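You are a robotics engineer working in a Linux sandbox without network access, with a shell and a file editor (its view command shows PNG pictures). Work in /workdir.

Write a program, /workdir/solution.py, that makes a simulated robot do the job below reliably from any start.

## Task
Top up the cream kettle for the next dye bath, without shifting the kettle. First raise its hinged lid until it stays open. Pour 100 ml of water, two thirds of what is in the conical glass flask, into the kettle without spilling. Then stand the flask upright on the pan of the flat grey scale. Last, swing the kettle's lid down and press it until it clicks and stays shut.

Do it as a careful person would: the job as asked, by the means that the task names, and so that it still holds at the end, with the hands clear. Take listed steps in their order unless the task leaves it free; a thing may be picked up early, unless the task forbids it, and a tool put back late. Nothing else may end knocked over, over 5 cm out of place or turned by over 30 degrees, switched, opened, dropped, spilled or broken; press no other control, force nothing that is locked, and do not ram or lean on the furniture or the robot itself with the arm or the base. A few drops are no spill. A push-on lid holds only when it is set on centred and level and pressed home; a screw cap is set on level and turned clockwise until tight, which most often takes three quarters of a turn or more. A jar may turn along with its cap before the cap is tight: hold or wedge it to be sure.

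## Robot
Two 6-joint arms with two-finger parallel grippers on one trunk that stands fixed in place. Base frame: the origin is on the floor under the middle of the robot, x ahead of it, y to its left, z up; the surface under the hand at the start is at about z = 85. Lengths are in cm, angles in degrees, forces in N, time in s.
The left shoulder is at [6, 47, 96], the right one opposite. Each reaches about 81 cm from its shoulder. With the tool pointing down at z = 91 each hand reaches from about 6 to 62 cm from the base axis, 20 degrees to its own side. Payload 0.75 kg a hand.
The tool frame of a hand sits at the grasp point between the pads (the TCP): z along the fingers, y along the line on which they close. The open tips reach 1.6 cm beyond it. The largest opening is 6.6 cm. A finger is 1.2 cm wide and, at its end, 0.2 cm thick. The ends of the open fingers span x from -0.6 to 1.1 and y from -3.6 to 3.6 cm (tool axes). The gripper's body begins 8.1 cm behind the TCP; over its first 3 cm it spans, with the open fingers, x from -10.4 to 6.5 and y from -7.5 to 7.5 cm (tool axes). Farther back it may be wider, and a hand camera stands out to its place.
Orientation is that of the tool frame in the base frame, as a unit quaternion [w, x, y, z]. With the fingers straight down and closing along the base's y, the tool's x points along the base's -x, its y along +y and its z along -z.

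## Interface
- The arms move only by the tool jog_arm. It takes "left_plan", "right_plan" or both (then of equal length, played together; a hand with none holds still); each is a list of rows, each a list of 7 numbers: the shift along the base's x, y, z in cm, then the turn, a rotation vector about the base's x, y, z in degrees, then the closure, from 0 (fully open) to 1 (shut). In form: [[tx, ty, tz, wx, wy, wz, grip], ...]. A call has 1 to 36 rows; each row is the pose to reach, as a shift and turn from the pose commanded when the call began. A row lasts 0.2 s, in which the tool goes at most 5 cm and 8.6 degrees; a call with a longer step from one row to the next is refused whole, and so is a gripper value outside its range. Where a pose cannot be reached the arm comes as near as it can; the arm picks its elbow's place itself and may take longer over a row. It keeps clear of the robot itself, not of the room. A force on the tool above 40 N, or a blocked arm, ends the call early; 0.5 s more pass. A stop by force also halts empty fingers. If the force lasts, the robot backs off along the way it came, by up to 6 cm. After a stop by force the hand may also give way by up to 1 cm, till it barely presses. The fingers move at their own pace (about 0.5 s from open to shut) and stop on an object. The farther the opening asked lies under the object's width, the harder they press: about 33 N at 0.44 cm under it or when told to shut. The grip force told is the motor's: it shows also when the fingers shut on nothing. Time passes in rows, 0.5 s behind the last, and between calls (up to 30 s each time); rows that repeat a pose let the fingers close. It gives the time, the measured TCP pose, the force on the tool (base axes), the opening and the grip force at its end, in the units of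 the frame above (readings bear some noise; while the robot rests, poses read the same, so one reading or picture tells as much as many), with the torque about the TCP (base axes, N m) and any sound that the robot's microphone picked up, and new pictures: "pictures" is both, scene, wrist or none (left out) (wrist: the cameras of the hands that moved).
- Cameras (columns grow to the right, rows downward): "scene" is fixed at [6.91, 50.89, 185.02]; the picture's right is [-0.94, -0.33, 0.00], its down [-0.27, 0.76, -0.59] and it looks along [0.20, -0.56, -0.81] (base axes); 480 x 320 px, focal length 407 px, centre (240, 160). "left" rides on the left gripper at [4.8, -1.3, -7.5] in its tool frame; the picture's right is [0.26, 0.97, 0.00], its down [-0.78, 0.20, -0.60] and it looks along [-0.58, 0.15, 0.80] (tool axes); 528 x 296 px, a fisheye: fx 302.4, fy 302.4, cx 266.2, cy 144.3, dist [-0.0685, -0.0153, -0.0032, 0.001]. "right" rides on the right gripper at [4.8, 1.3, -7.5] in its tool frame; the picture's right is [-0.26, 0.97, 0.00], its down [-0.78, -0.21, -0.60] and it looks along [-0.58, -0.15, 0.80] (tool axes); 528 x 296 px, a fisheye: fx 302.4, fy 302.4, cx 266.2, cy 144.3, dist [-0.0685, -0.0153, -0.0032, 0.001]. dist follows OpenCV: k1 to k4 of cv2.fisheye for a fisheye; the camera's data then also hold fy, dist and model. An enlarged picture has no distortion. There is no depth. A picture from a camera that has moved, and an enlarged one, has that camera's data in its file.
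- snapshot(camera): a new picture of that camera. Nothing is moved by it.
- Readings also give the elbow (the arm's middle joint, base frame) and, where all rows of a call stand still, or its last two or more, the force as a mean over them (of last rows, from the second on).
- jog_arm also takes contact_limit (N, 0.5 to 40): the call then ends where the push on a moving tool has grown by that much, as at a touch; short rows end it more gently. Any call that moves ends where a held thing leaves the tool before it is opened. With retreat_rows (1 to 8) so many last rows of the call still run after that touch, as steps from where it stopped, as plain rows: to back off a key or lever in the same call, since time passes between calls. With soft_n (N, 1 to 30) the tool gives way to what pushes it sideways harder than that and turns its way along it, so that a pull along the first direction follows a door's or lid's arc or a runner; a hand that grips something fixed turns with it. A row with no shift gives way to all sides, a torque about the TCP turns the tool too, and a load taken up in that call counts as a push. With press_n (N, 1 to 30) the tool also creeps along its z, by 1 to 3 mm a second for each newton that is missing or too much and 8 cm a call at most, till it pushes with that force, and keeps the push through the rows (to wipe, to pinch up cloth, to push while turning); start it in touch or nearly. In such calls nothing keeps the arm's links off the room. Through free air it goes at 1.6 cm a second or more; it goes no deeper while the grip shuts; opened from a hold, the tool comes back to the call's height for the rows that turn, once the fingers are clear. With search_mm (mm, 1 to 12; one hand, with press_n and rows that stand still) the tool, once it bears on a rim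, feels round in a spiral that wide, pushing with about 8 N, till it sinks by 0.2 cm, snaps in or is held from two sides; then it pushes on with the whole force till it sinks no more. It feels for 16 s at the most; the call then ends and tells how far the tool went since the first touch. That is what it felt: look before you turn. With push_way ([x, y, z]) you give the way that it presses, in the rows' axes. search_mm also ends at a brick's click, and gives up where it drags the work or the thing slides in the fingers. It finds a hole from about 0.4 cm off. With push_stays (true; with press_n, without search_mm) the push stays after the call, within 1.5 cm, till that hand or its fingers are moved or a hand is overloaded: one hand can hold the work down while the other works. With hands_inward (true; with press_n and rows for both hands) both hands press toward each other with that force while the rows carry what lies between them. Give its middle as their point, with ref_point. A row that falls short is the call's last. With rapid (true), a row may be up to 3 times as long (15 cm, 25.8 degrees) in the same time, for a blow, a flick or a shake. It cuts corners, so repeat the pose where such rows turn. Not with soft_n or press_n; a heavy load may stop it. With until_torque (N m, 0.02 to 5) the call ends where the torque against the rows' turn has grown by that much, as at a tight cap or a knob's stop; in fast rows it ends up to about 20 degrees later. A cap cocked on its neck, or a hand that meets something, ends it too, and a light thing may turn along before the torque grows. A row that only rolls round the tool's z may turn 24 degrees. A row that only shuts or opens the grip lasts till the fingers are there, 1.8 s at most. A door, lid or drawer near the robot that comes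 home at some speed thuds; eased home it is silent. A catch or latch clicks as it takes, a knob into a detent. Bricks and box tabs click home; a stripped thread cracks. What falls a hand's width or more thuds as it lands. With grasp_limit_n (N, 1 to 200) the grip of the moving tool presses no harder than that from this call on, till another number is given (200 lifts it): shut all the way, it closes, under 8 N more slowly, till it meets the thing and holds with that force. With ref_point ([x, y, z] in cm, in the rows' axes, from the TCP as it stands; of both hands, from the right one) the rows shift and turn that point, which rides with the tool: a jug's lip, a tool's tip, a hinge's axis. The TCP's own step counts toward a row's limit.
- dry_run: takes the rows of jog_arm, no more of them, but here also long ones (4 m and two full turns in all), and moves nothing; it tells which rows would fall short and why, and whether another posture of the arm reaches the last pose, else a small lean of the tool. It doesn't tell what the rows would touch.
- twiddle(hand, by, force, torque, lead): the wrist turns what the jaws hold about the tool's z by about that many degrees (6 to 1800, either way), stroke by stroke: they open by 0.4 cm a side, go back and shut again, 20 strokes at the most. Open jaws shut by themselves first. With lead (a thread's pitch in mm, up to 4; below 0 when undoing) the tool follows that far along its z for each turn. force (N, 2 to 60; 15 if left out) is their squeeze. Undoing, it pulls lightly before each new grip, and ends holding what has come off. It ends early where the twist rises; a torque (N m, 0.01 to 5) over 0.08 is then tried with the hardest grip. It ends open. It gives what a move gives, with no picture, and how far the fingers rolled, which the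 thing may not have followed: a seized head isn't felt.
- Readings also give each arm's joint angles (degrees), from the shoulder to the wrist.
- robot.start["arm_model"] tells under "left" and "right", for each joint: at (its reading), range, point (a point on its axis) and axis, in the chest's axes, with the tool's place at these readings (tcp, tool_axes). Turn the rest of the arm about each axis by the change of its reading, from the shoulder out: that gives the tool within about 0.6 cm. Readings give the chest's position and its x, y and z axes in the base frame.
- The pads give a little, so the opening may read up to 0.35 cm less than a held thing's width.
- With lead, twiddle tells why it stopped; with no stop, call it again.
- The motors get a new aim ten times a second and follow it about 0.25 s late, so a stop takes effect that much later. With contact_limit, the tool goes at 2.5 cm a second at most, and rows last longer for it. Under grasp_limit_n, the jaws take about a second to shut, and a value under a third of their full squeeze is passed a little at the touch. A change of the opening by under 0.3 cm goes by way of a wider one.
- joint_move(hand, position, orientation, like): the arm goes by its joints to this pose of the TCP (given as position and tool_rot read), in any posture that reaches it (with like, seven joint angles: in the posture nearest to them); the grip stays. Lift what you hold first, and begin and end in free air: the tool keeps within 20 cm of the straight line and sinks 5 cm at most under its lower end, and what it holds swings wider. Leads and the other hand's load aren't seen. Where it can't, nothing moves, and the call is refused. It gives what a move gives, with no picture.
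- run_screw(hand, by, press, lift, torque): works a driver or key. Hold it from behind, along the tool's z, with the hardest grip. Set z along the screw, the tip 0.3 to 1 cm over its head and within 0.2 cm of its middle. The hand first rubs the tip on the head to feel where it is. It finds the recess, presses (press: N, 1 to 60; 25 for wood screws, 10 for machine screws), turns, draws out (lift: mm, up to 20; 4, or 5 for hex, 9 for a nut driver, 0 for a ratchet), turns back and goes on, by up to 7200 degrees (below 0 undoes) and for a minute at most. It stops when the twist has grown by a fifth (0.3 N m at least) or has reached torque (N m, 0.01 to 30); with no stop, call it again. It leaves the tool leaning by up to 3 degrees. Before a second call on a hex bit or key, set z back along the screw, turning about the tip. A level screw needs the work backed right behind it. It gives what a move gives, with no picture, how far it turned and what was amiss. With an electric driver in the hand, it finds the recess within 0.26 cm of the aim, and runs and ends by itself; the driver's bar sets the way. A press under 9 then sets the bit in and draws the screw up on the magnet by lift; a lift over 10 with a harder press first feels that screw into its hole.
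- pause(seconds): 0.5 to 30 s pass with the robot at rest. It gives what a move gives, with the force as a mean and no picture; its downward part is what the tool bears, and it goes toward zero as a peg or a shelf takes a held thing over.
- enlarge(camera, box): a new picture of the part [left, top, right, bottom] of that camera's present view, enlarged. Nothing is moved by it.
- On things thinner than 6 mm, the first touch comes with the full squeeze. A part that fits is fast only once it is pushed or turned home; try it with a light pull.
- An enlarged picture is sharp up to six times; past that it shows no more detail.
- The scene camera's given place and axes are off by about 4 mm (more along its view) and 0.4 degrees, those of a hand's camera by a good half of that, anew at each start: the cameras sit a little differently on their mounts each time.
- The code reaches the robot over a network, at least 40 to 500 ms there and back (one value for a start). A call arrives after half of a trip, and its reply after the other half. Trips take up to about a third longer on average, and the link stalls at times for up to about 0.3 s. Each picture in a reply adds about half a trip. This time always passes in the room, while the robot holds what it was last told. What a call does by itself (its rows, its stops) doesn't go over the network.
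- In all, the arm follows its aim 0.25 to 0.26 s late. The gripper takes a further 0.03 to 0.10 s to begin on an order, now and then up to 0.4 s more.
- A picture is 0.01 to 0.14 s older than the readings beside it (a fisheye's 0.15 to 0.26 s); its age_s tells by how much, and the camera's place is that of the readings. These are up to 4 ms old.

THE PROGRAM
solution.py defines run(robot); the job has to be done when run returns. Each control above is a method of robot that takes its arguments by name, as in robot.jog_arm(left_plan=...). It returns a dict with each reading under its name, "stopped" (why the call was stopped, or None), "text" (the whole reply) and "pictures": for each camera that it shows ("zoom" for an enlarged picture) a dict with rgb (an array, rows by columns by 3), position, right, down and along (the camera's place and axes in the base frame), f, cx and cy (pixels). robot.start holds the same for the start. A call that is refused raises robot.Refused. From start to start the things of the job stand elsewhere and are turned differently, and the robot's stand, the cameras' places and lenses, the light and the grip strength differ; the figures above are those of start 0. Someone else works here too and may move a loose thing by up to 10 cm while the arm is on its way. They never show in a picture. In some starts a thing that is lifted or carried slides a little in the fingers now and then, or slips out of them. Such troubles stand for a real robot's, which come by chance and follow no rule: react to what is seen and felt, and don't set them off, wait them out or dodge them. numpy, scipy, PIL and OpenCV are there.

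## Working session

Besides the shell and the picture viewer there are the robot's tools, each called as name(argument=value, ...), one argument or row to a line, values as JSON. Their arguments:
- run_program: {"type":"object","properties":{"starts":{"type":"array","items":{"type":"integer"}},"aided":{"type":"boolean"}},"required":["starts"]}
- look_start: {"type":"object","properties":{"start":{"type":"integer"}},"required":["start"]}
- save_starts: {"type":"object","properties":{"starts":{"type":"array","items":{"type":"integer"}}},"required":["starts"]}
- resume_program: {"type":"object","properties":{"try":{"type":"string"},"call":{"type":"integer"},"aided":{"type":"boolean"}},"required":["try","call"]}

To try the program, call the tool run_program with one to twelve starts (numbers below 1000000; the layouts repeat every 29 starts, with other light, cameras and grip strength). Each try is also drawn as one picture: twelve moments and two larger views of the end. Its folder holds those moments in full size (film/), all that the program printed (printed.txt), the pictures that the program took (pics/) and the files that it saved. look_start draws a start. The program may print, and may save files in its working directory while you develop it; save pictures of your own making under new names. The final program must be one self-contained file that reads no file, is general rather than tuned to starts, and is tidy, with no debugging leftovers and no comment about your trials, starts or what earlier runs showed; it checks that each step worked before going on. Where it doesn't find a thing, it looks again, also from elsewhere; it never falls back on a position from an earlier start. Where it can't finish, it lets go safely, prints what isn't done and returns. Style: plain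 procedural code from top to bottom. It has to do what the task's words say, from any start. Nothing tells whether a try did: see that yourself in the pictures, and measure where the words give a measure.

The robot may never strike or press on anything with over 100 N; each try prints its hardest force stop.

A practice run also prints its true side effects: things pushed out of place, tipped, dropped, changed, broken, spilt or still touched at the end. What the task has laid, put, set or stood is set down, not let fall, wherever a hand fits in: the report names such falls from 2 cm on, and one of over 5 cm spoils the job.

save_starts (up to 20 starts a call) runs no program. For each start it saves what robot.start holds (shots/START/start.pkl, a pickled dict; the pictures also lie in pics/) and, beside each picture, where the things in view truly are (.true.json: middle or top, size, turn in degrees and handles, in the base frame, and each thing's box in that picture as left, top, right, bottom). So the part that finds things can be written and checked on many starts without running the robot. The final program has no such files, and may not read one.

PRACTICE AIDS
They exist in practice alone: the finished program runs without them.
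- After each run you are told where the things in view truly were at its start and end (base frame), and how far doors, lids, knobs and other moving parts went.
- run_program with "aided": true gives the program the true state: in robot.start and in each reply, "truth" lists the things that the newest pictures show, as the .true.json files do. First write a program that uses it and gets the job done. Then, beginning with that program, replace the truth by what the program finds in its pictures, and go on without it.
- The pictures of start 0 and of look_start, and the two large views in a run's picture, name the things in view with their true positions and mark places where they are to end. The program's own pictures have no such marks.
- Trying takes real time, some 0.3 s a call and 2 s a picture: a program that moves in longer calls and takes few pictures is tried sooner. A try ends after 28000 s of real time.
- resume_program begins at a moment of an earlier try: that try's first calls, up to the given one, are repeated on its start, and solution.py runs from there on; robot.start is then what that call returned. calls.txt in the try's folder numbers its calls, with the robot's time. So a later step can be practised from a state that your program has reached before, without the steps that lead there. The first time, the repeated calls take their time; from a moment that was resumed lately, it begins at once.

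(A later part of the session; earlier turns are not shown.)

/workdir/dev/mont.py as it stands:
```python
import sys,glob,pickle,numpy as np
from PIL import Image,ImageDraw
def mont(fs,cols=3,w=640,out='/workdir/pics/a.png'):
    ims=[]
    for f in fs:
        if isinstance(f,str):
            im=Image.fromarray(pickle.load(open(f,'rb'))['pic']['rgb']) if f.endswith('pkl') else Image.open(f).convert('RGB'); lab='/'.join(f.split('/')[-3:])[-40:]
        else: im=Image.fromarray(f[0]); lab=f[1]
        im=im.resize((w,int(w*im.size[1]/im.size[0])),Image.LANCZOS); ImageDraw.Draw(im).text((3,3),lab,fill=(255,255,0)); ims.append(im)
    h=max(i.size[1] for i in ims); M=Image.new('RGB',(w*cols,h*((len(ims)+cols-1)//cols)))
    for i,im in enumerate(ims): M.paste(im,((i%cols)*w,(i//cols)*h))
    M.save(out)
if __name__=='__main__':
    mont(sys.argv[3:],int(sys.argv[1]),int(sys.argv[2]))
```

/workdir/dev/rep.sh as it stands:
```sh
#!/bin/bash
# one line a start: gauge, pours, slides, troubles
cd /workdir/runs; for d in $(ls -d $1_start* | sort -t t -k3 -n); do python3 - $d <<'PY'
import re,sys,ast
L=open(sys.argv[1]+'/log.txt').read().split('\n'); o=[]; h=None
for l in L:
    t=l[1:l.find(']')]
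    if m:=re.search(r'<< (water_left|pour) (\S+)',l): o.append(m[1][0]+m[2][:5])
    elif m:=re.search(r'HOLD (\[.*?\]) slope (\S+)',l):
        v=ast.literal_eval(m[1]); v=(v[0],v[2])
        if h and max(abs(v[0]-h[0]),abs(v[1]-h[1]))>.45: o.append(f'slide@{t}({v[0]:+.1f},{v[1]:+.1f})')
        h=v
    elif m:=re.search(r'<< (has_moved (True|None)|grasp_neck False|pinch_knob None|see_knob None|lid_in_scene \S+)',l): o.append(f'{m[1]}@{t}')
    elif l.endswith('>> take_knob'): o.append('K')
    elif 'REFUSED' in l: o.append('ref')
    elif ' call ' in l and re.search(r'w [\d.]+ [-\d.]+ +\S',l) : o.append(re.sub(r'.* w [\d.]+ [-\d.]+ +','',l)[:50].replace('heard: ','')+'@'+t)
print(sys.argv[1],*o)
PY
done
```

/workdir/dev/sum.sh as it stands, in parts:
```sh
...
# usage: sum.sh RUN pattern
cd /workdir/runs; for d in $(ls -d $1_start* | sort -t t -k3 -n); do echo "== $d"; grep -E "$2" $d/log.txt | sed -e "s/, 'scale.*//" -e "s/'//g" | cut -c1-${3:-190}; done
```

run_program(
  starts=[15,28,60,81,83,74,66,72],
  aided=true,
)

```text
start 15: the program ran to its end; ended at 151 s after 123 calls; force stops 0; side effects: flask tipped; spilled 150 ml or g; flask was dropped, not set down; something was spilt; picture: runs/032_start15/film.png
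truly, at the start (base frame, cm): kettle lid middle [42.4, 11.0, 104.9], turned to -0.0 degrees (shut 0.0, open 82.0); conical flask middle [38.0, -37.8, 92.2], turned 177.0 degrees; kettle middle [40.9, 13.3, 94.8], turned 123.0 degrees; yarn scale pan top [50.8, -15.0, 86.8], turned -90.0 degrees; wad of wool waste middle [34.5, -50.5, 85.7], turned 10.0 degrees; wad of wool waste middle [40.0, -53.5, 85.7], turned -40.0 degrees; wad of wool waste middle [46.0, -51.5, 85.7], turned -90.0 degrees; yarn scale tare button middle [40.4, -20.5, 86.9], slid to -0.0 (shut 0.0, open 0.2); empty paper tube middle [55.0, -64.0, 86.4], turned 90.0 degrees; kettle switch middle [47.6, 20.6, 87.2], turned to -0.0 degrees (shut 0.0, open 14.0); lint roller middle [65.2, -34.9, 87.6], turned 0.0 degrees
truly, at the end (base frame, cm): kettle lid middle [39.6, 15.1, 110.6], turned to 82.0 degrees (shut 0.0, open 82.0); conical flask middle [28.8, 4.8, 87.4], turned -143.0 degrees; kettle middle [40.8, 13.3, 94.8], turned 123.0 degrees; yarn scale pan top [50.8, -15.0, 86.8], turned -90.0 degrees; wad of wool waste middle [34.5, -50.5, 85.7], turned 10.0 degrees; wad of wool waste middle [40.0, -53.5, 85.7], turned -40.0 degrees; wad of wool waste middle [46.0, -51.5, 85.7], turned -90.0 degrees
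truly, parts that move: kettle lid turns from 0 (shut) to 82 (open) degrees: -0 at the start, -0 to 82 on the way, 82 at the end; yarn scale tare button slides from 0 (shut) to 2 (open) mm: -0 at the start, -0 to -0 on the way, -0 at the end; kettle switch turns from 0 (shut) to 14 (open) degrees: -0 at the start, -0 to -0 on the way, 0 at the end; lint roller drum turns from 0 (shut) to 360 (open) degrees: -0 at the start, -0 to -0 on the way, -0 at the end; stapler arm turns from 0 (shut) to 9 (open) degrees: -0 at the start, -0 to -0 on the way, -0 at the end
Stopped: there is no way to take the flask and tip it over the kettle. Not done: pouring 100 ml, standing the flask on the scale, shutting the lid.

start 28: the program ran to its end; ended at 248 s after 185 calls; force stops 0; side effects: none; picture: runs/032_start28/film.png
truly, at the start (base frame, cm): kettle lid middle [34.1, 10.7, 104.9], turned to -0.0 degrees (shut 0.0, open 82.0); conical flask middle [37.6, -39.9, 92.2], turned 170.0 degrees; kettle middle [36.7, 11.7, 94.8], turned 22.0 degrees; yarn scale pan top [45.8, -15.0, 86.8], turned -90.0 degrees; wad of wool waste middle [29.5, -50.5, 85.7], turned 10.0 degrees; wad of wool waste middle [35.0, -53.5, 85.7], turned -40.0 degrees; wad of wool waste middle [41.0, -51.5, 85.7], turned -90.0 degrees; empty paper tube middle [50.0, -64.0, 86.4], turned 90.0 degrees; yarn scale tare button middle [35.4, -20.5, 86.9], slid to -0.0 (shut 0.0, open 0.2); lint roller middle [60.2, -34.9, 87.6], turned 0.0 degrees; threaded madder yarn cop middle [70.0, -59.0, 101.8], turned -90.0 degrees; rust yarn cop middle [53.5, 72.5, 87.6], turned 83.0 degrees
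truly, at the end (base frame, cm): kettle lid middle [34.1, 10.7, 104.9], turned to -0.0 degrees (shut 0.0, open 82.0); conical flask middle [45.8, -15.2, 94.0], turned 170.0 degrees; kettle middle [36.7, 11.7, 94.8], turned 22.0 degrees; yarn scale pan top [45.8, -15.0, 86.8], turned -90.0 degrees; wad of wool waste middle [35.0, -53.5, 85.7], turned -40.0 degrees; wad of wool waste middle [29.5, -50.5, 85.7], turned 10.0 degrees; wad of wool waste middle [41.0, -51.5, 85.7], turned -90.0 degrees; threaded madder yarn cop middle [70.0, -59.0, 101.8], turned -90.0 degrees; lint roller middle [60.2, -34.9, 87.6], turned 0.0 degrees; empty paper tube middle [50.0, -64.0, 86.4], turned 90.0 degrees
truly, parts that move: kettle lid turns from 0 (shut) to 82 (open) degrees: -0 at the start, -0 to 82 on the way, -0 at the end; yarn scale tare button slides from 0 (shut) to 2 (open) mm: -0 at the start, -0 to -0 on the way, -0 at the end; kettle switch turns from 0 (shut) to 14 (open) degrees: -0 at the start, -0 to -0 on the way, 0 at the end; lint roller drum turns from 0 (shut) to 360 (open) degrees: -0 at the start, -0 to -0 on the way, -0 at the end; stapler arm turns from 0 (shut) to 9 (open) degrees: -0 at the start, -0 to -0 on the way, -0 at the end
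Done: about 102 ml poured, the flask on the scale, the lid shut.

start 60: the program ran to its end; ended at 222 s after 174 calls; force stops 1, the hardest at 40 N; side effects: none; picture: runs/032_start60/film.png
truly, at the start (base frame, cm): kettle lid middle [47.5, 14.4, 104.9], turned to -0.0 degrees (shut 0.0, open 82.0); conical flask middle [36.8, -32.0, 92.2], turned 67.0 degrees; kettle middle [48.6, 11.8, 94.8], turned -65.0 degrees; yarn scale pan top [50.8, -15.0, 86.8], turned -90.0 degrees; wad of wool waste middle [34.5, -50.5, 85.7], turned 10.0 degrees; wad of wool waste middle [40.0, -53.5, 85.7], turned -40.0 degrees; wad of wool waste middle [46.0, -51.5, 85.7], turned -90.0 degrees; yarn scale tare button middle [40.4, -20.5, 86.9], slid to -0.0 (shut 0.0, open 0.2); empty paper tube middle [55.0, -64.0, 86.4], turned 90.0 degrees; lint roller middle [65.2, -34.9, 87.6], turned 0.0 degrees
truly, at the end (base frame, cm): kettle lid middle [47.3, 14.5, 104.9], turned to -0.0 degrees (shut 0.0, open 82.0); conical flask middle [50.9, -14.9, 94.0], turned 54.0 degrees; kettle middle [48.4, 12.0, 94.8], turned -64.0 degrees; yarn scale pan top [50.8, -15.0, 86.8], turned -90.0 degrees; wad of wool waste middle [34.5, -50.5, 85.7], turned 10.0 degrees; wad of wool waste middle [40.0, -53.5, 85.7], turned -40.0 degrees; wad of wool waste middle [46.0, -51.5, 85.7], turned -90.0 degrees
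truly, parts that move: kettle lid turns from 0 (shut) to 82 (open) degrees: -0 at the start, -0 to 82 on the way, -0 at the end; yarn scale tare button slides from 0 (shut) to 2 (open) mm: -0 at the start, -0 to -0 on the way, -0 at the end; kettle switch turns from 0 (shut) to 14 (open) degrees: -0 at the start, -0 to -0 on the way, 0 at the end; lint roller drum turns from 0 (shut) to 360 (open) degrees: -0 at the start, -0 to -0 on the way, -0 at the end; stapler arm turns from 0 (shut) to 9 (open) degrees: -0 at the start, -0 to -0 on the way, -0 at the end
Done: about 110 ml poured, the flask on the scale, the lid shut.

start 81: the program ran to its end; ended at 253 s after 212 calls; force stops 0; side effects: none; picture: runs/032_start81/film.png
truly, at the start (base frame, cm): kettle lid middle [38.0, 2.7, 104.9], turned to -0.0 degrees (shut 0.0, open 82.0); conical flask middle [25.7, -45.8, 92.2], turned -77.0 degrees; kettle middle [40.8, 3.0, 94.8], turned 8.0 degrees; yarn scale pan top [45.8, -20.0, 86.8], turned -90.0 degrees; wad of wool waste middle [29.5, -55.5, 85.7], turned 10.0 degrees; wad of wool waste middle [35.0, -58.5, 85.7], turned -40.0 degrees; wad of wool waste middle [41.0, -56.5, 85.7], turned -90.0 degrees; yarn scale tare button middle [35.4, -25.5, 86.9], slid to -0.0 (shut 0.0, open 0.2); lint roller middle [60.2, -39.9, 87.6], turned 0.0 degrees; empty paper tube middle [50.0, -69.0, 86.4], turned 90.0 degrees; rust yarn cop middle [53.5, 67.5, 87.6], turned 83.0 degrees; yarn scale middle [44.0, -20.0, 85.9], turned -90.0 degrees
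truly, at the end (base frame, cm): kettle lid middle [37.9, 2.7, 104.9], turned to -0.0 degrees (shut 0.0, open 82.0); conical flask middle [46.1, -19.8, 94.0], turned -114.0 degrees; kettle middle [40.7, 3.0, 94.8], turned 7.0 degrees; yarn scale pan top [45.8, -20.0, 86.8], turned -90.0 degrees; wad of wool waste middle [29.5, -55.5, 85.7], turned 10.0 degrees; wad of wool waste middle [41.0, -56.5, 85.7], turned -90.0 degrees; wad of wool waste middle [35.0, -58.5, 85.7], turned -40.0 degrees; lint roller middle [60.2, -39.9, 87.6], turned 0.0 degrees; yarn scale tare button middle [35.4, -25.5, 86.9], slid to -0.0 (shut 0.0, open 0.2)
truly, parts that move: kettle lid turns from 0 (shut) to 82 (open) degrees: -0 at the start, -0 to 82 on the way, -0 at the end; yarn scale tare button slides from 0 (shut) to 2 (open) mm: -0 at the start, -0 to -0 on the way, -0 at the end; kettle switch turns from 0 (shut) to 14 (open) degrees: -0 at the start, -0 to -0 on the way, 0 at the end; lint roller drum turns from 0 (shut) to 360 (open) degrees: -0 at the start, -0 to -0 on the way, -0 at the end; stapler arm turns from 0 (shut) to 9 (open) degrees: -0 at the start, -0 to -0 on the way, -0 at the end
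Done: about 103 ml poured, the flask on the scale, the lid shut.

start 83: the program ran to its end; ended at 324 s after 223 calls; force stops 0; side effects: none; picture: runs/032_start83/film.png
truly, at the start (base frame, cm): kettle lid middle [36.8, 13.7, 104.9], turned to -0.0 degrees (shut 0.0, open 82.0); conical flask middle [38.3, -30.5, 92.2], turned -25.0 degrees; kettle middle [39.6, 13.5, 94.8], turned -3.0 degrees; yarn scale pan top [50.8, -15.0, 86.8], turned -90.0 degrees; wad of wool waste middle [34.5, -50.5, 85.7], turned 10.0 degrees; wad of wool waste middle [40.0, -53.5, 85.7], turned -40.0 degrees; wad of wool waste middle [46.0, -51.5, 85.7], turned -90.0 degrees; yarn scale tare button middle [40.4, -20.5, 86.9], slid to -0.0 (shut 0.0, open 0.2); empty paper tube middle [55.0, -64.0, 86.4], turned 90.0 degrees; lint roller middle [65.2, -34.9, 87.6], turned 0.0 degrees
truly, at the end (base frame, cm): kettle lid middle [36.6, 13.6, 104.9], turned to -0.0 degrees (shut 0.0, open 82.0); conical flask middle [50.8, -15.2, 94.0], turned -17.0 degrees; kettle middle [39.4, 13.4, 94.8], turned -4.0 degrees; yarn scale pan top [50.8, -15.0, 86.8], turned -90.0 degrees; wad of wool waste middle [34.5, -50.5, 85.7], turned 10.0 degrees; wad of wool waste middle [40.0, -53.5, 85.7], turned -40.0 degrees; wad of wool waste middle [46.0, -51.5, 85.7], turned -90.0 degrees
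truly, parts that move: kettle lid turns from 0 (shut) to 82 (open) degrees: -0 at the start, -0 to 82 on the way, -0 at the end; yarn scale tare button slides from 0 (shut) to 2 (open) mm: -0 at the start, -0 to -0 on the way, -0 at the end; kettle switch turns from 0 (shut) to 14 (open) degrees: -0 at the start, -0 to -0 on the way, 0 at the end; lint roller drum turns from 0 (shut) to 360 (open) degrees: -0 at the start, -0 to -0 on the way, -0 at the end; stapler arm turns from 0 (shut) to 9 (open) degrees: -0 at the start, -0 to -0 on the way, -0 at the end
Done: about 102 ml poured, the flask on the scale, the lid shut.

start 74: the program ran to its end; ended at 270 s after 175 calls; force stops 0; side effects: none; picture: runs/032_start74/film.png
truly, at the start (base frame, cm): kettle lid middle [36.5, 12.1, 104.9], turned to -0.0 degrees (shut 0.0, open 82.0); conical flask middle [36.5, -35.3, 92.2], turned -171.0 degrees; kettle middle [37.6, 9.5, 94.8], turned -65.0 degrees; yarn scale pan top [45.8, -15.0, 86.8], turned -90.0 degrees; wad of wool waste middle [29.5, -50.5, 85.7], turned 10.0 degrees; wad of wool waste middle [35.0, -53.5, 85.7], turned -40.0 degrees; wad of wool waste middle [41.0, -51.5, 85.7], turned -90.0 degrees; empty paper tube middle [50.0, -64.0, 86.4], turned 90.0 degrees; yarn scale tare button middle [35.4, -20.5, 86.9], slid to -0.0 (shut 0.0, open 0.2); lint roller middle [60.2, -34.9, 87.6], turned 0.0 degrees; threaded madder yarn cop middle [70.0, -59.0, 101.8], turned -90.0 degrees; rust yarn cop middle [53.5, 72.5, 87.6], turned 83.0 degrees
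truly, at the end (base frame, cm): kettle lid middle [36.5, 12.1, 104.9], turned to -0.0 degrees (shut 0.0, open 82.0); conical flask middle [45.9, -15.1, 94.0], turned -147.0 degrees; kettle middle [37.6, 9.5, 94.8], turned -65.0 degrees; yarn scale pan top [45.8, -15.0, 86.8], turned -90.0 degrees; wad of wool waste middle [35.0, -53.5, 85.7], turned -40.0 degrees; wad of wool waste middle [41.0, -51.5, 85.7], turned -90.0 degrees; wad of wool waste middle [29.5, -50.5, 85.7], turned 10.0 degrees; threaded madder yarn cop middle [70.0, -59.0, 101.8], turned -90.0 degrees; lint roller middle [60.2, -34.9, 87.6], turned 0.0 degrees; empty paper tube middle [50.0, -64.0, 86.4], turned 90.0 degrees; rust yarn cop middle [53.5, 72.5, 87.6], turned 83.0 degrees
truly, parts that move: kettle lid turns from 0 (shut) to 82 (open) degrees: -0 at the start, -0 to 82 on the way, -0 at the end; yarn scale tare button slides from 0 (shut) to 2 (open) mm: -0 at the start, -0 to -0 on the way, -0 at the end; kettle switch turns from 0 (shut) to 14 (open) degrees: -0 at the start, -0 to -0 on the way, 0 at the end; lint roller drum turns from 0 (shut) to 360 (open) degrees: -0 at the start, -0 to -0 on the way, -0 at the end; stapler arm turns from 0 (shut) to 9 (open) degrees: -0 at the start, -0 to -0 on the way, -0 at the end
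Done: about 101 ml poured, the flask on the scale, the lid shut.

start 66: the program ran to its end; ended at 186 s after 140 calls; force stops 0; side effects: none; picture: runs/032_start66/film.png
truly, at the start (base frame, cm): kettle lid middle [38.3, 10.5, 104.9], turned to -0.0 degrees (shut 0.0, open 82.0); conical flask middle [34.6, -46.5, 92.2], turned 52.0 degrees; kettle middle [40.9, 9.3, 94.8], turned -24.0 degrees; yarn scale pan top [45.8, -20.0, 86.8], turned -90.0 degrees; wad of wool waste middle [29.5, -55.5, 85.7], turned 10.0 degrees; wad of wool waste middle [35.0, -58.5, 85.7], turned -40.0 degrees; wad of wool waste middle [41.0, -56.5, 85.7], turned -90.0 degrees; yarn scale tare button middle [35.4, -25.5, 86.9], slid to -0.0 (shut 0.0, open 0.2); lint roller middle [60.2, -39.9, 87.6], turned 0.0 degrees; empty paper tube middle [50.0, -69.0, 86.4], turned 90.0 degrees; rust yarn cop middle [53.5, 67.5, 87.6], turned 83.0 degrees; yarn scale middle [44.0, -20.0, 85.9], turned -90.0 degrees
truly, at the end (base frame, cm): kettle lid middle [38.5, 10.4, 104.9], turned to -0.0 degrees (shut 0.0, open 82.0); conical flask middle [45.8, -19.9, 94.0], turned 72.0 degrees; kettle middle [41.1, 9.3, 94.8], turned -23.0 degrees; yarn scale pan top [45.8, -20.0, 86.8], turned -90.0 degrees; wad of wool waste middle [29.5, -55.5, 85.7], turned 10.0 degrees; wad of wool waste middle [41.0, -56.5, 85.7], turned -90.0 degrees; wad of wool waste middle [35.0, -58.5, 85.7], turned -40.0 degrees; rust yarn cop middle [53.5, 67.5, 87.6], turned 83.0 degrees; lint roller middle [60.2, -39.9, 87.6], turned 0.0 degrees; yarn scale tare button middle [35.4, -25.5, 86.9], slid to -0.0 (shut 0.0, open 0.2)
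truly, parts that move: kettle lid turns from 0 (shut) to 82 (open) degrees: -0 at the start, -0 to 82 on the way, -0 at the end; yarn scale tare button slides from 0 (shut) to 2 (open) mm: -0 at the start, -0 to -0 on the way, -0 at the end; kettle switch turns from 0 (shut) to 14 (open) degrees: -0 at the start, -0 to -0 on the way, 0 at the end; lint roller drum turns from 0 (shut) to 360 (open) degrees: -0 at the start, -0 to -0 on the way, -0 at the end; stapler arm turns from 0 (shut) to 9 (open) degrees: -0 at the start, -0 to -0 on the way, -0 at the end
Done: about 97 ml poured, the flask on the scale, the lid shut.

start 72: the program ran to its end; ended at 241 s after 168 calls; force stops 0; side effects: none; picture: runs/032_start72/film.png
truly, at the start (base frame, cm): kettle lid middle [44.1, 16.3, 104.9], turned to -0.0 degrees (shut 0.0, open 82.0); conical flask middle [40.1, -41.1, 92.2], turned -109.0 degrees; kettle middle [43.1, 18.9, 94.8], turned 112.0 degrees; yarn scale pan top [45.8, -15.0, 86.8], turned -90.0 degrees; wad of wool waste middle [29.5, -50.5, 85.7], turned 10.0 degrees; wad of wool waste middle [35.0, -53.5, 85.7], turned -40.0 degrees; wad of wool waste middle [41.0, -51.5, 85.7], turned -90.0 degrees; empty paper tube middle [50.0, -64.0, 86.4], turned 90.0 degrees; yarn scale tare button middle [35.4, -20.5, 86.9], slid to -0.0 (shut 0.0, open 0.2); lint roller middle [60.2, -34.9, 87.6], turned 0.0 degrees; kettle switch middle [51.1, 24.8, 87.2], turned to -0.0 degrees (shut 0.0, open 14.0); threaded madder yarn cop middle [70.0, -59.0, 101.8], turned -90.0 degrees; rust yarn cop middle [53.5, 72.5, 87.6], turned 83.0 degrees
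truly, at the end (base frame, cm): kettle lid middle [44.0, 16.2, 104.9], turned to -0.0 degrees (shut 0.0, open 82.0); conical flask middle [45.8, -14.8, 94.0], turned -59.0 degrees; kettle middle [43.1, 18.9, 94.8], turned 111.0 degrees; yarn scale pan top [45.8, -15.0, 86.8], turned -90.0 degrees; wad of wool waste middle [35.0, -53.5, 85.7], turned -40.0 degrees; wad of wool waste middle [41.0, -51.5, 85.7], turned -90.0 degrees; wad of wool waste middle [29.5, -50.5, 85.7], turned 10.0 degrees; threaded madder yarn cop middle [70.0, -59.0, 101.8], turned -90.0 degrees; lint roller middle [60.2, -34.9, 87.6], turned 0.0 degrees; empty paper tube middle [50.0, -64.0, 86.4], turned 90.0 degrees
truly, parts that move: kettle lid turns from 0 (shut) to 82 (open) degrees: -0 at the start, -0 to 82 on the way, -0 at the end; yarn scale tare button slides from 0 (shut) to 2 (open) mm: -0 at the start, -0 to -0 on the way, -0 at the end; kettle switch turns from 0 (shut) to 14 (open) degrees: -0 at the start, -0 to -0 on the way, 0 at the end; lint roller drum turns from 0 (shut) to 360 (open) degrees: -0 at the start, -0 to -0 on the way, -0 at the end; stapler arm turns from 0 (shut) to 9 (open) degrees: -0 at the start, -0 to -0 on the way, -0 at the end
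Done: about 98 ml poured, the flask on the scale, the lid shut.
```

```bash
cd /workdir && dev/rep.sh 032 | sed -E 's/stops so far[^@]*@[0-9.]* //g' | cut -c1-330; awk '/>> grasp_neck/{p=1} p' runs/032_start15/log.txt | grep -vE "remember|>> |  fit " | sed -E "s/\{'lid.*'flask'/ flask/; s/'scale.*//" | cut -c1-260 | head -40; python3 dev/mont.py 4 480 runs/032_start*/display.png
```

```text
032_start15 K stopped in row 16 (right hand): the held thing lef@130.6
032_start28 K ref p92.32 w56.28 p93.44 w47.68 K ref click@239.3
032_start60 K stopped in row 34 (right hand): the force on the t@122.5 p92.73 w40.32 K click | stops so far: 1, the hardest at 40 N@222.2
032_start66 K has_moved True@59.1 p92.33 w53.25 K click@176.1
032_start72 K p92.42 w51.69 K click@229.7
032_start74 K p91.89 w59.75 slide@165.8(-1.3,-0.8) slide@176.4(-1.8,+0.2) p93.2 w49.45 K click@259.6
032_start81 K p92.27 w59.45 p93.65 w47.05 K ref click@245.5
032_start83 K ref see_knob None@56.1 see_knob None@59.0 p92.43 w56.92 p93.14 w55.03 p93.8 w47.85 K ref click@315.8
[114.7] << has_moved False   flask: [38.0, -37.8, 92.2, 0.0], 
[116.6]  call 93 jog_arm right 2 q [56, 0, 137, -94, 65, -46] F [-8.9, -8.3, 1.2] w 6.6 0.1  
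[116.6]   drive miss [-0.13, -0.19, 0.02, 0.08, -0.13, 0.21] dq [-7.5, 3.8, -0.9, -6.7, -5.5, 3.3] lag [-0.42, -0.17, -0.67, -0.37, -0.34, -0.19]
[116.6] << has_moved False   flask: [38.0, -37.8, 92.2, 0.0], 
[118.5]  call 95 jog_arm right 2 q [48, 4, 136, -101, 60, -44] F [-10.1, -6.9, 2.5] w 6.6 0.1  
[118.5]   drive miss [0.04, 0.2, 0.02, -0.28, -0.22, -0.05] dq [-7.7, 3.1, -0.9, -6.7, -4.9, 2.4] lag [-0.15, 0.13, -0.73, -0.74, -0.18, 0.38]
[119.5]  call 96 jog_arm right 1 q [48, 4, 136, -101, 60, -43] F [-5.7, -9.8, 2.3] w 6.6 0.1  
[119.5]   drive miss [0.1, -0.05, 0.05, 0.09, 0.03, 0.07] dq [0.1, 0.3, -0.2, -0.5, 0.0, 0.5] lag [0.41, 0.17, -0.59, -0.62, 0.54, 0.45]
[121.1]  call 97 jog_arm right 3 q [48, 4, 136, -102, 60, -43] F [-5.8, -3.0, 2.4] w 3.18 32.9  
[122.5]  call 98 jog_arm right 3 q [48, 1, 135, -98, 60, -48] F [-1.5, 1.9, -14.6] w 3.18 33.2  
[122.5]   drive miss [-0.48, 0.26, -0.0, -0.23, -0.59, -0.26] dq [-0.1, -3.0, -0.4, 3.2, -0.6, -4.8] lag [-0.14, -1.54, -1.2, 0.04, -0.02, -0.48]
[123.9]  call 99 jog_arm right 3 q [48, -8, 129, -90, 60, -64] F [2.0, 0.2, -13.7] w 3.18 33.3  
[123.9]   drive miss [-0.17, 0.14, 0.08, -0.52, -0.25, -0.25] dq [-0.1, -8.5, -6.1, 8.7, 0.8, -17.0] lag [-0.04, -1.67, -1.29, -0.28, 0.26, -0.29]
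[123.9] << grasp_neck True   flask: [37.9, -38.0, 99.0, 1.0], 
[123.9] << take_flask    flask: [37.9, -38.0, 99.0, 1.0], 
[123.9] SAVED take_flask after call 99
[123.9] << check_hold None [0.65, 0.49, 0.49, 0.4, 0.39, 0.34, 0.52, 0.39, 0.48, 0.28, 0.39, 0.3, 0.42, 0.37, 0.48]  flask: [37.9, -38.0, 99.0, 1.0], 
[123.9] HOLD [-0.02, -0.0, -0.06, 0.0, 0.0, 0.0] slope 20.52 pose [38.23, -37.51, 99.0] 0.49
[123.9] << has_moved False   flask: [37.9, -38.0, 99.1, 1.0], 
[130.6]  call 102 jog_arm right 16 q [64, 8, 94, -70, 19, -112] F [-2.0, 0.7, -0.4] w 0.0 24.0 stopped in row 16 (right hand): the held thing left the tool; the commanded pose is now the measured one heard: thud | stopped in row 16 (right hand): the held thing
[130.6]   drive miss [0.34, -0.2, -0.11, 0.08, 0.44, -0.57] dq [16.2, 16.0, -34.8, 20.2, -41.3, -47.0] lag [0.0, 0.0, 0.0, 0.0, 0.0, 0.0]
[132.4]  call 103 jog_arm right 3 q [64, 8, 94, -71, 20, -110] F [1.7, 2.2, 2.1] w 6.57 0.0  
[133.8]  call 104 joint_move right 0 q [44, 1, 88, -49, 42, -74] F [1.1, 1.2, -7.4] w 6.57 0.2  
[135.3]  call 105 joint_move right 0 q [23, -7, 81, -27, 64, -37] F [1.5, 0.9, -8.3] w 6.57 0.1  
[136.8]  call 106 joint_move right 0 q [2, -14, 75, -6, 86, 1] F [2.2, 1.2, -8.8] w 6.57 0.1  
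[141.0]  call 112 joint_move right 0 q [-23, -15, 75, -5, 86, 0] F [4.6, -1.0, 11.8] w 6.57 0.0  
[145.2]  call 118 joint_move right 0 q [2, -14, 64, -6, 87, 1] F [-7.0, -1.9, -16.1] w 6.57 0.1  
[147.2]  call 120 joint_move right 0 q [27, -14, 65, -6, 86, 0] F [6.5, 2.3, 10.1] w 6.57 0.0  
[149.0]  call 122 joint_move left 0 q [-2, -15, 74, 3, 84, 3] F [0.7, 1.3, -6.5] w 4.63 0.0  
[150.5]  call 123 joint_move right 0 q [2, -15, 75, -6, 87, 1] F [7.7, 1.4, 9.5] w 6.57 0.1  
```

View /workdir/pics/a.png

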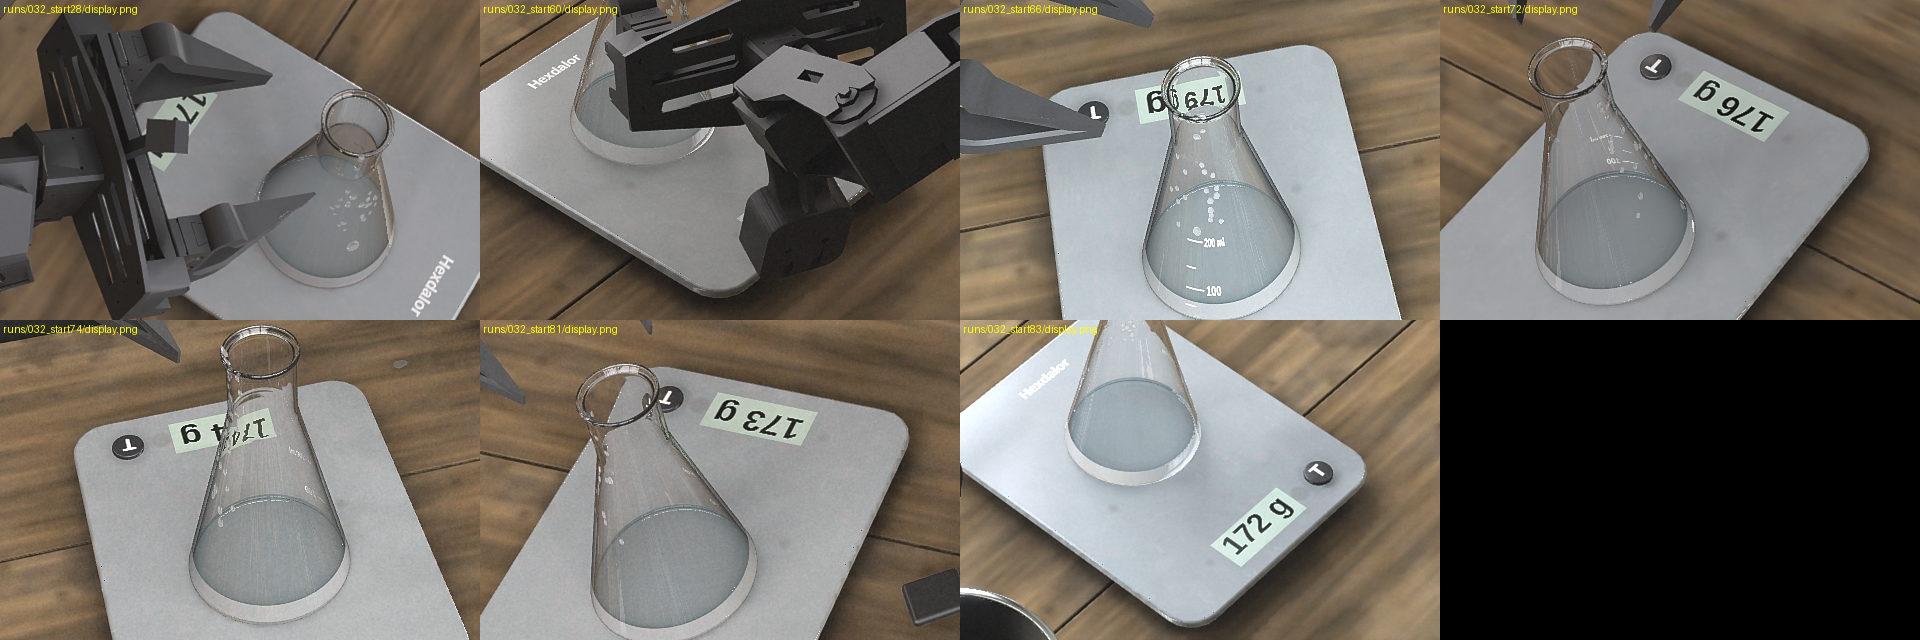

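```bash
cd /workdir && ls && wc -l src/*.py && cat src/p6.py
```

```text
dev
pics
runs
shots
solution.py
src
src_bak_025
src_bak_027
start0
tab.py
  291 src/p1.py
  211 src/p2.py
  352 src/p3.py
  172 src/p4.py
  128 src/p5.py
  301 src/p6.py
   55 src/p7.py
 1510 total


def flask_pose():
    return tool_pose('right') @ inv(now['hold'])


def flask_tilt():
    return np.degrees(np.arccos(flask_pose()[2, 2]))


def in_fingers():
    return 2.7 < now['right_gripper_width'] < 4.2


def carry(path):
    need(path, 'there is no way on for the flask')
    arrived = drive('right', path)
    need(in_fingers(), 'the flask left the fingers')
    need(arrived, 'the arm with the flask was stopped')


def near_side(pic, seen, profile):
    """The brightness along a profile of the flask, on the side that faces the camera."""
    near = np.array([heading(bearing(inv(seen)[:3, 3]) + a) for a in range(-35, 36)])
    wall = near * profile[:, :1, None] + profile[:, 1:, None] * UP
    return np.median(sample(pic['layers'][..., 0], project(pic, apply(seen, wall))), axis=1)


def darkness(shade, width):
    """How much darker each place of a brightness profile is than both its sides."""
    padded = np.pad(shade, width, 'edge')
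    return np.minimum(padded[:-2 * width], padded[2 * width:]) - shade


def check_hold():
    """Sees how far the flask has slid in the fingers, going by the dark band of its lip."""
    pic = photograph('right')
    seen, slides, fits = inv(camera_pose(pic, world)) @ flask_pose(), np.arange(-2.7, 1.7, .05), []
    for x, y in itertools.product((0, -.35, .35, -.7, .7), (0, -.2, .2)):
        shade = near_side(pic, seen @ pose([x, y, 0]), FLASK_BRIM + slides[:, None] * [0, 1])
        guess = seen @ pose([x, y, slides[darkness(shade, 5).argmax()]])
        found = fit(pic, guess, held_edges, NECK, [.2, .2, .2, 1, 1, .01], (5, 3, 2.5))
        fits.append((found['quality'], difference(seen, found['seen'], NECK) * [1, 0, 1, 0, 1, 0]))
    # The lip's inner edges also fit a flask that is farther off, so such a fit has to be clearly better.
    quality, step = max(fits, key=lambda f: f[0] * (1 - .2 * max(f[1][0], 0) - .05 * abs(f[1][0])))
    if quality > GOOD['flask']:
        now['hold'] = inv(nudge(step, NECK)) @ now['hold']


def grasp_neck(hold):
    """Goes in to the flask's neck by sight, grasps it and lifts. Tells whether the flask came along."""
    azimuth = bearing(tool_pose('right')[:, 2])
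    for back in (3., 0.):
        if has_moved('flask', 'right') is not False:
            return False
        flask = standing([*world['flask'][:2], azimuth])
        if not move('right', drawn_back(flask @ hold, back)):
            return False
    settle('right', flask @ hold, .2)
    grip('right', 0, grasp_limit_n=200)
    now.update({'hold': hold, 'flask home': flask})
    for height, step in ((1.5, .5), (LIFT, 2.)):
        if in_fingers():
            move('right', raised(flask, height) @ hold, step)
    return in_fingers()


def take_flask():
    """Takes the flask by the neck and lifts it."""
    if not calibrated('right'):
        calibrate('right', 'flask', 3)
    if not any(view['camera'] == 'right' and view['place'].startswith('scale') for view in views):
        calibrate('right', 'scale', 2)
    for _ in range(6):
        plan = flask_plan()
        need(plan, 'there is no way to take the flask and tip it over the kettle')
        hold, q = plan
        grip('right', OPENING)
        if travel('right', q, 3.):
            if grasp_neck(hold):
                forget('flask')
                return
            now['hold'] = None
            grip('right', OPENING)
            move('right', forward('right', q)[0])
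        if has_moved('flask', 'right') is None:
            park('right')
            find('flask')
    need(False, 'the flask could not be taken')


def tip(style, last, step):
    first = flask_tilt()
    tilts = np.linspace(first, last, int(abs(last - first) / step) + 2)[1:]
    carry(trace('right', joints('right'), [pouring(style, tilt) @ now['hold'] for tilt in tilts], strict=False))


def pour(tilt):
    """Tips the flask over the kettle as far as this, and rights it. Gives the tilt that it reached."""
    for _ in range(4):
        check_hold()
        has_moved('kettle')
        plan = pour_plan([joints('right')], now['hold'])
        need(plan, 'there is no way to tip the flask over the kettle')
        _, style, _, path = plan
        now['style'] = style
        carry(path)
        if has_moved('kettle'):
            continue
        check_hold()
        tip(style, 62, 4)
        if not has_moved('kettle'):
            break
        tip(style, 0, 4)
    else:
        need(False, 'the kettle keeps moving')
    need(not now['clicked'], 'the lid has fallen shut')
    check_hold()
    tip(style, 72, 2)
    tip(style, tilt - 1.5, .7)
    for _ in range(3):
        if tilt - flask_tilt() > .2:
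            roll = np.array([0, 0, 0, 0, 0, style[2] * (tilt - flask_tilt())])
            carry([joints('right') + roll * share for share in (.3, .7, 1)])
    call('pause', seconds=3.)
    reached = flask_tilt()
    tip(style, 65, 4)
    tip(style, 0, 4)
    return reached


def over_pan():
    """Takes the flask to above the pan. Gives the pose in which it is to stand there."""
    for _ in range(4):
        check_hold()
        has_moved('scale')
        way = set_down_path(joints('right'), now['hold'])
        need(way, 'there is no way to the scale')
        carry(way[0])
        if not has_moved('scale'):
            return way[1]
    need(False, 'the scale keeps moving')


def fit_flask(pic, flask, ml):
    """Fits the upright flask, with so much water, near this pose."""
    def shape(eye):
        return level_edges(eye, ml)

    seen = slide(pic, [inv(camera_pose(pic, world)) @ flask], shape, 30)
    return fit(pic, seen, shape, MIDDLE['flask'], [.5, .5, .5, 1.5, 1.5, .01])


def fit_ring(pic, place, shape):
    """Fits a level ring near this place. Gives its middle, taken to be at that height, and the fit's quality."""
    camera = camera_pose(pic, world)
    found = fit(pic, slide(pic, [inv(camera) @ pose(place)], shape, 40), shape, 0, [.5] * 3 + [.01] * 3)
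    sight = camera[:3, :3] @ found['seen'][:3, 3]
    return camera[:3, 3] + sight * (place[2] - camera[2, 3]) / sight[2], found['quality']


def gauge():
    """The ml in the held flask and how much farther it leans in the fingers than is reckoned, or None.

    The level shows as a band between the water's surface and the foot, the lean as the line from the
    middle of that surface to the lip.
    """
    flask, amounts = flask_pose(), np.arange(10, 200.)
    pic = photograph('scene', apply(flask, 7 * UP), 9.5)
    camera = camera_pose(pic, world)
    lip, clear = fit_ring(prepare('scene', pic), apply(flask, LIP * UP), lip_edges)
    ml = max((50, 75, 110, 150), key=lambda ml: fit_flask(pic, flask, ml)['quality'])
    for _ in range(3):
        radius, level = water_profile(ml)[1]
        middle, quality = fit_ring(pic, apply(flask, level * UP), lambda eye: curve(rings([(radius, 0)]), .15, True))
        axis, depths = unit(lip - middle), np.arange(-.8, level + 1.2, .02)
        rise = radius * axis @ heading(bearing(camera[:3, 3] - middle))
        seen = inv(camera) @ pose(middle, np.degrees(np.cross(UP, axis)))
        shade = near_side(pic, seen, np.c_[radius + .275 * (depths - rise), rise - depths])
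        top = depths[((np.roll(shade, -5) - np.roll(shade, 5)) * (abs(depths) < .3)).argmax()]
        foot = depths[(darkness(shade, 9) * (depths > top + .4) * (depths < level + 1)).argmax()]
        ml = np.interp(foot - top - rise + FLASK_FOOT, [water_profile(a)[1, 1] for a in amounts], amounts)
    return (ml, np.degrees(axis @ flask[:3, 0])) if min(clear, quality) > GOOD['flask'] else None


def in_sight(flask, q):
    """Whether the kettle and the arms leave the scene camera a clear view of the held flask's foot and lip."""
    eye, foot = camera_pose(now['scene picture'], world)[:3, 3], flask[:3, 3]
    points = [foot + 4.2 * heading(bearing(eye - foot) + a) + z * UP for a in range(-40, 41, 20) for z in (0, 2)]
    points = np.array(points + [foot + UP, foot + 16 * UP])
    rays = np.linspace(points, eye, 100).reshape(-1, 3)
    balls = np.vstack([arm_balls('right', q, 3.4), arm_balls('left', joints('left'), OPENING)])
    return (kettle_gap(apply(inv(standing(world['kettle'])), rays), now['lid']).min() > 0
            and (norm(rays[:, None] - balls[:, :3], axis=2) > balls[:, 3]).all())


def show_flask(goal):
    """Yields ways to places over the plain pan where the scene camera sees the held flask, each with its pose."""
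    for shift in ((0, 0, 5), (0, -4, 5), (0, -2, 11), (5, -3, 6), (-5, -3, 6), (-10, -3, 6), (-15, 0, 8)):
        for turn in sorted(range(-60, 61, 4), key=abs):
            flask = pose(shift) @ goal @ pose(turn=turn * UP)
            seen = any(in_sight(flask, q) for q in inverse('right', flask @ now['hold']))
            path = seen and carry_path(joints('right'), flask, now['hold'])
            if path and path[-1][3] * joints('right')[3] > 0:
                yield path, flask
                break


def steady_gauge():
    """Gauges the resting flask till three readings agree. Gives their ml and lean, or None."""
    readings = []
    for seconds in (2., .7, .6, .7, .6):
        call('pause', seconds=seconds)
        readings += filter(None, [gauge()])
        if len(readings) >= 3:
            ml, lean = np.median(readings, axis=0)
            if sum(abs(other - ml) < 3 for other, _ in readings) >= 3:
                return ml, lean
    return None


def water_left(most):
    """Holds the flask upright in the scene camera's view and gauges its water. Gives the ml, or None."""
    for path, flask in itertools.islice(show_flask(over_pan()), 4):
        carry(path)
        for allowed in (1.5, 2.5, 5):
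            settle('right', flask @ now['hold'], .2)
            ml, lean = steady_gauge() or (0, 0)
            if not 20 < ml < most + 5 * abs(lean):
                break
            now['hold'] = about(LIP * UP, [0, -lean, 0]) @ now['hold']
            if abs(lean) < allowed:
                return ml
    return None


def stand_flask(goal):
    """Lowers the flask till it bears on what is under this pose, lets go and draws back."""
    check_hold()
    move('right', raised(goal, 1.2) @ now['hold'])
    settle('right', raised(goal, 1.2) @ now['hold'], .2)
    for depth in (.5, .9, 1.3, 1.7):
        move('right', raised(goal, -depth) @ now['hold'], step=.3, free=False)
        if flask_pose()[2, 3] > goal[2, 3] - depth + .25:
            break
    grip('right', OPENING)
    now['hold'] = None
    move('right', drawn_back(tool_pose('right')))
    world['flask'] = np.r_[goal[:2, 3], 0]


def pour_and_measure():
    """Tips the flask a little short, sees how much is left, and tips farther for the rest."""
    wanted, most = FULL_ML - POUR_ML, FULL_ML
    for _ in range(4):
        reached = pour(now['tilt'])
        now['ml'] = min(now['ml'], wanted + 4)
        left = water_left(most + 3)
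        if left is None:
            print('The water in the flask cannot be seen: the amount goes by the tilt alone.')
            return
        now.update(ml=left, tilt=reached + min((left - wanted) / ML_PER_DEGREE, 3))
        most = left
        if left < wanted + 5:
            return
    need(left < wanted + 10, f'only {FULL_ML - left:.0f} ml have run out')


def with_flask(step):
    """Does a step with the flask in the hand. A flask that slips out is looked for and taken anew."""
    for _ in range(3):
        if now['hold'] is None:
            take_flask()
        try:
            return step()
        except RuntimeError:
            if now['hold'] is None or in_fingers():
                raise
        now['hold'] = None
        grip('right', OPENING)
        park('right')
        find('flask')
    need(False, 'the flask keeps slipping out')


def top_up():
    with_flask(pour_and_measure)


def weigh():
    """Stands the flask on the pan and sees that it stays there."""
    goal = with_flask(over_pan)
    stand_flask(goal)
    pics = [photograph('right')]
    park('right')
    pics.append(photograph('scene', apply(goal, MIDDLE['flask'] * UP), 8))
    if all(fit_flask(pic, goal, now['ml'])['quality'] < GOOD['flask'] for pic in pics):
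        find('flask')
        need(norm(world['flask'][:2] - goal[:2, 3]) < 5, 'the flask does not stand on the pan')
```

```bash
cd /workdir && cat src/p7.py && ls runs/032_start15 && cat runs/032_start15/printed.txt | tail -50
```

```text
# ----------------------------------------------------------------------------------- the job

def begin(robot):
    for store in (now, world, views):
        store.clear()
    now.update(robot.start, robot=robot, lid=0., ml=FULL_ML, tilt=FIRST_TILT, hold=None, clicked=False)
    world.update(scene=np.zeros(6), left=np.zeros(12), right=np.zeros(12))
    for hand in SIDE:
        now.update({hand + ' grip': 0., hand + ' aim': read_joints(hand), hand + ' lead': np.zeros((3, 6))})
        now[hand + ' picture'] = prepare(hand, robot.start['pictures'][hand])


def find_things():
    for thing in ('kettle', 'flask', 'scale'):
        find(thing)


def put_flask_back():
    if flask_tilt() > 15:
        tip(now['style'], 0, 4)
    path = carry_path(joints('right'), raised(now['flask home'], LIFT), now['hold'])
    if path:
        carry(path)
    stand_flask(now['flask home'] if path else over_pan())


def let_go_safely():
    """Stands a held flask back on the bench, lets go of the lid and takes the hands clear."""
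    for hand in SIDE:
        try:
            if hand == 'right' and now['hold'] is not None and in_fingers():
                put_flask_back()
            elif now[hand + ' grip'] > .5:
                grip(hand, KNOB_OPENING)
                move(hand, drawn_back(tool_pose(hand)))
            park(hand)
        except (RuntimeError, now['robot'].Refused) as trouble:
            print(f'The {hand} hand is not clear: {trouble}.')


def run(robot):
    begin(robot)
    steps = [('finding the things', find_things), ('raising the lid', open_lid), ('pouring 100 ml', top_up),
             ('standing the flask on the scale', weigh), ('shutting the lid', shut_lid)]
    for k, (_, step) in enumerate(steps):
        try:
            step()
        except (RuntimeError, robot.Refused) as trouble:
            print(f'Stopped: {trouble}. Not done: ' + ', '.join(name for name, _ in steps[k:]) + '.')
            return let_go_safely()
    poured = FULL_ML - now['ml']
    print('Done:' if poured < POUR_ML + 10 else 'Too much has run out:',
          f'about {poured:.0f} ml poured, the flask on the scale, the lid shut.')
calls.txt
f001_scene.jpg
f002_scene.jpg
f003_scene.jpg
f004_scene.jpg
f005_left.jpg
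f006_scene.jpg
f007_left.jpg
f008_scene.jpg
f009_left.jpg
f010_scene.jpg
f011_left.jpg
f012_left.jpg
f013_scene.jpg
f014_scene.jpg
f015_right.jpg
f016_scene.jpg
f017_right.jpg
f018_scene.jpg
f019_right.jpg
f020_scene.jpg
f021_right.jpg
f022_scene.jpg
f023_right.jpg
f024_right.jpg
f025_right.jpg
f026_scene.jpg
f027_scene.jpg
f028_scene.jpg
f029_scene.jpg
f030_scene.jpg
f031_scene.jpg
f032_scene.jpg
f033_scene.jpg
f034_scene.jpg
f035_right.jpg
film
film.png
k001_scene.pkl
k002_scene.pkl
k003_scene.pkl
k004_scene.pkl
k005_scene.pkl
k006_scene.pkl
k009_scene.pkl
k010_left.pkl
k014_scene.pkl
k015_left.pkl
k020_scene.pkl
k021_left.pkl
k025_scene.pkl
k026_left.pkl
k034_left.pkl
k035_left.pkl
k037_left.pkl
k042_left.pkl
k046_left.pkl
k049_left.pkl
k053_left.pkl
k059_scene.pkl
k063_scene.pkl
k064_right.pkl
k069_scene.pkl
k070_right.pkl
k074_scene.pkl
k075_right.pkl
k080_scene.pkl
k081_right.pkl
k085_scene.pkl
k086_right.pkl
k092_right.pkl
k094_right.pkl
k100_right.pkl
k101_scene.pkl
k107_scene.pkl
k108_scene.pkl
k109_scene.pkl
k110_scene.pkl
k111_scene.pkl
k113_scene.pkl
k114_scene.pkl
k115_scene.pkl
k116_scene.pkl
k117_scene.pkl
k119_right.pkl
k121_right.pkl
lag.txt
log.txt
pics
printed.txt
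solution.py
state_open_lid.pkl
state_take_flask.pkl
Stopped: there is no way to take the flask and tip it over the kettle. Not done: pouring 100 ml, standing the flask on the scale, shutting the lid.
```

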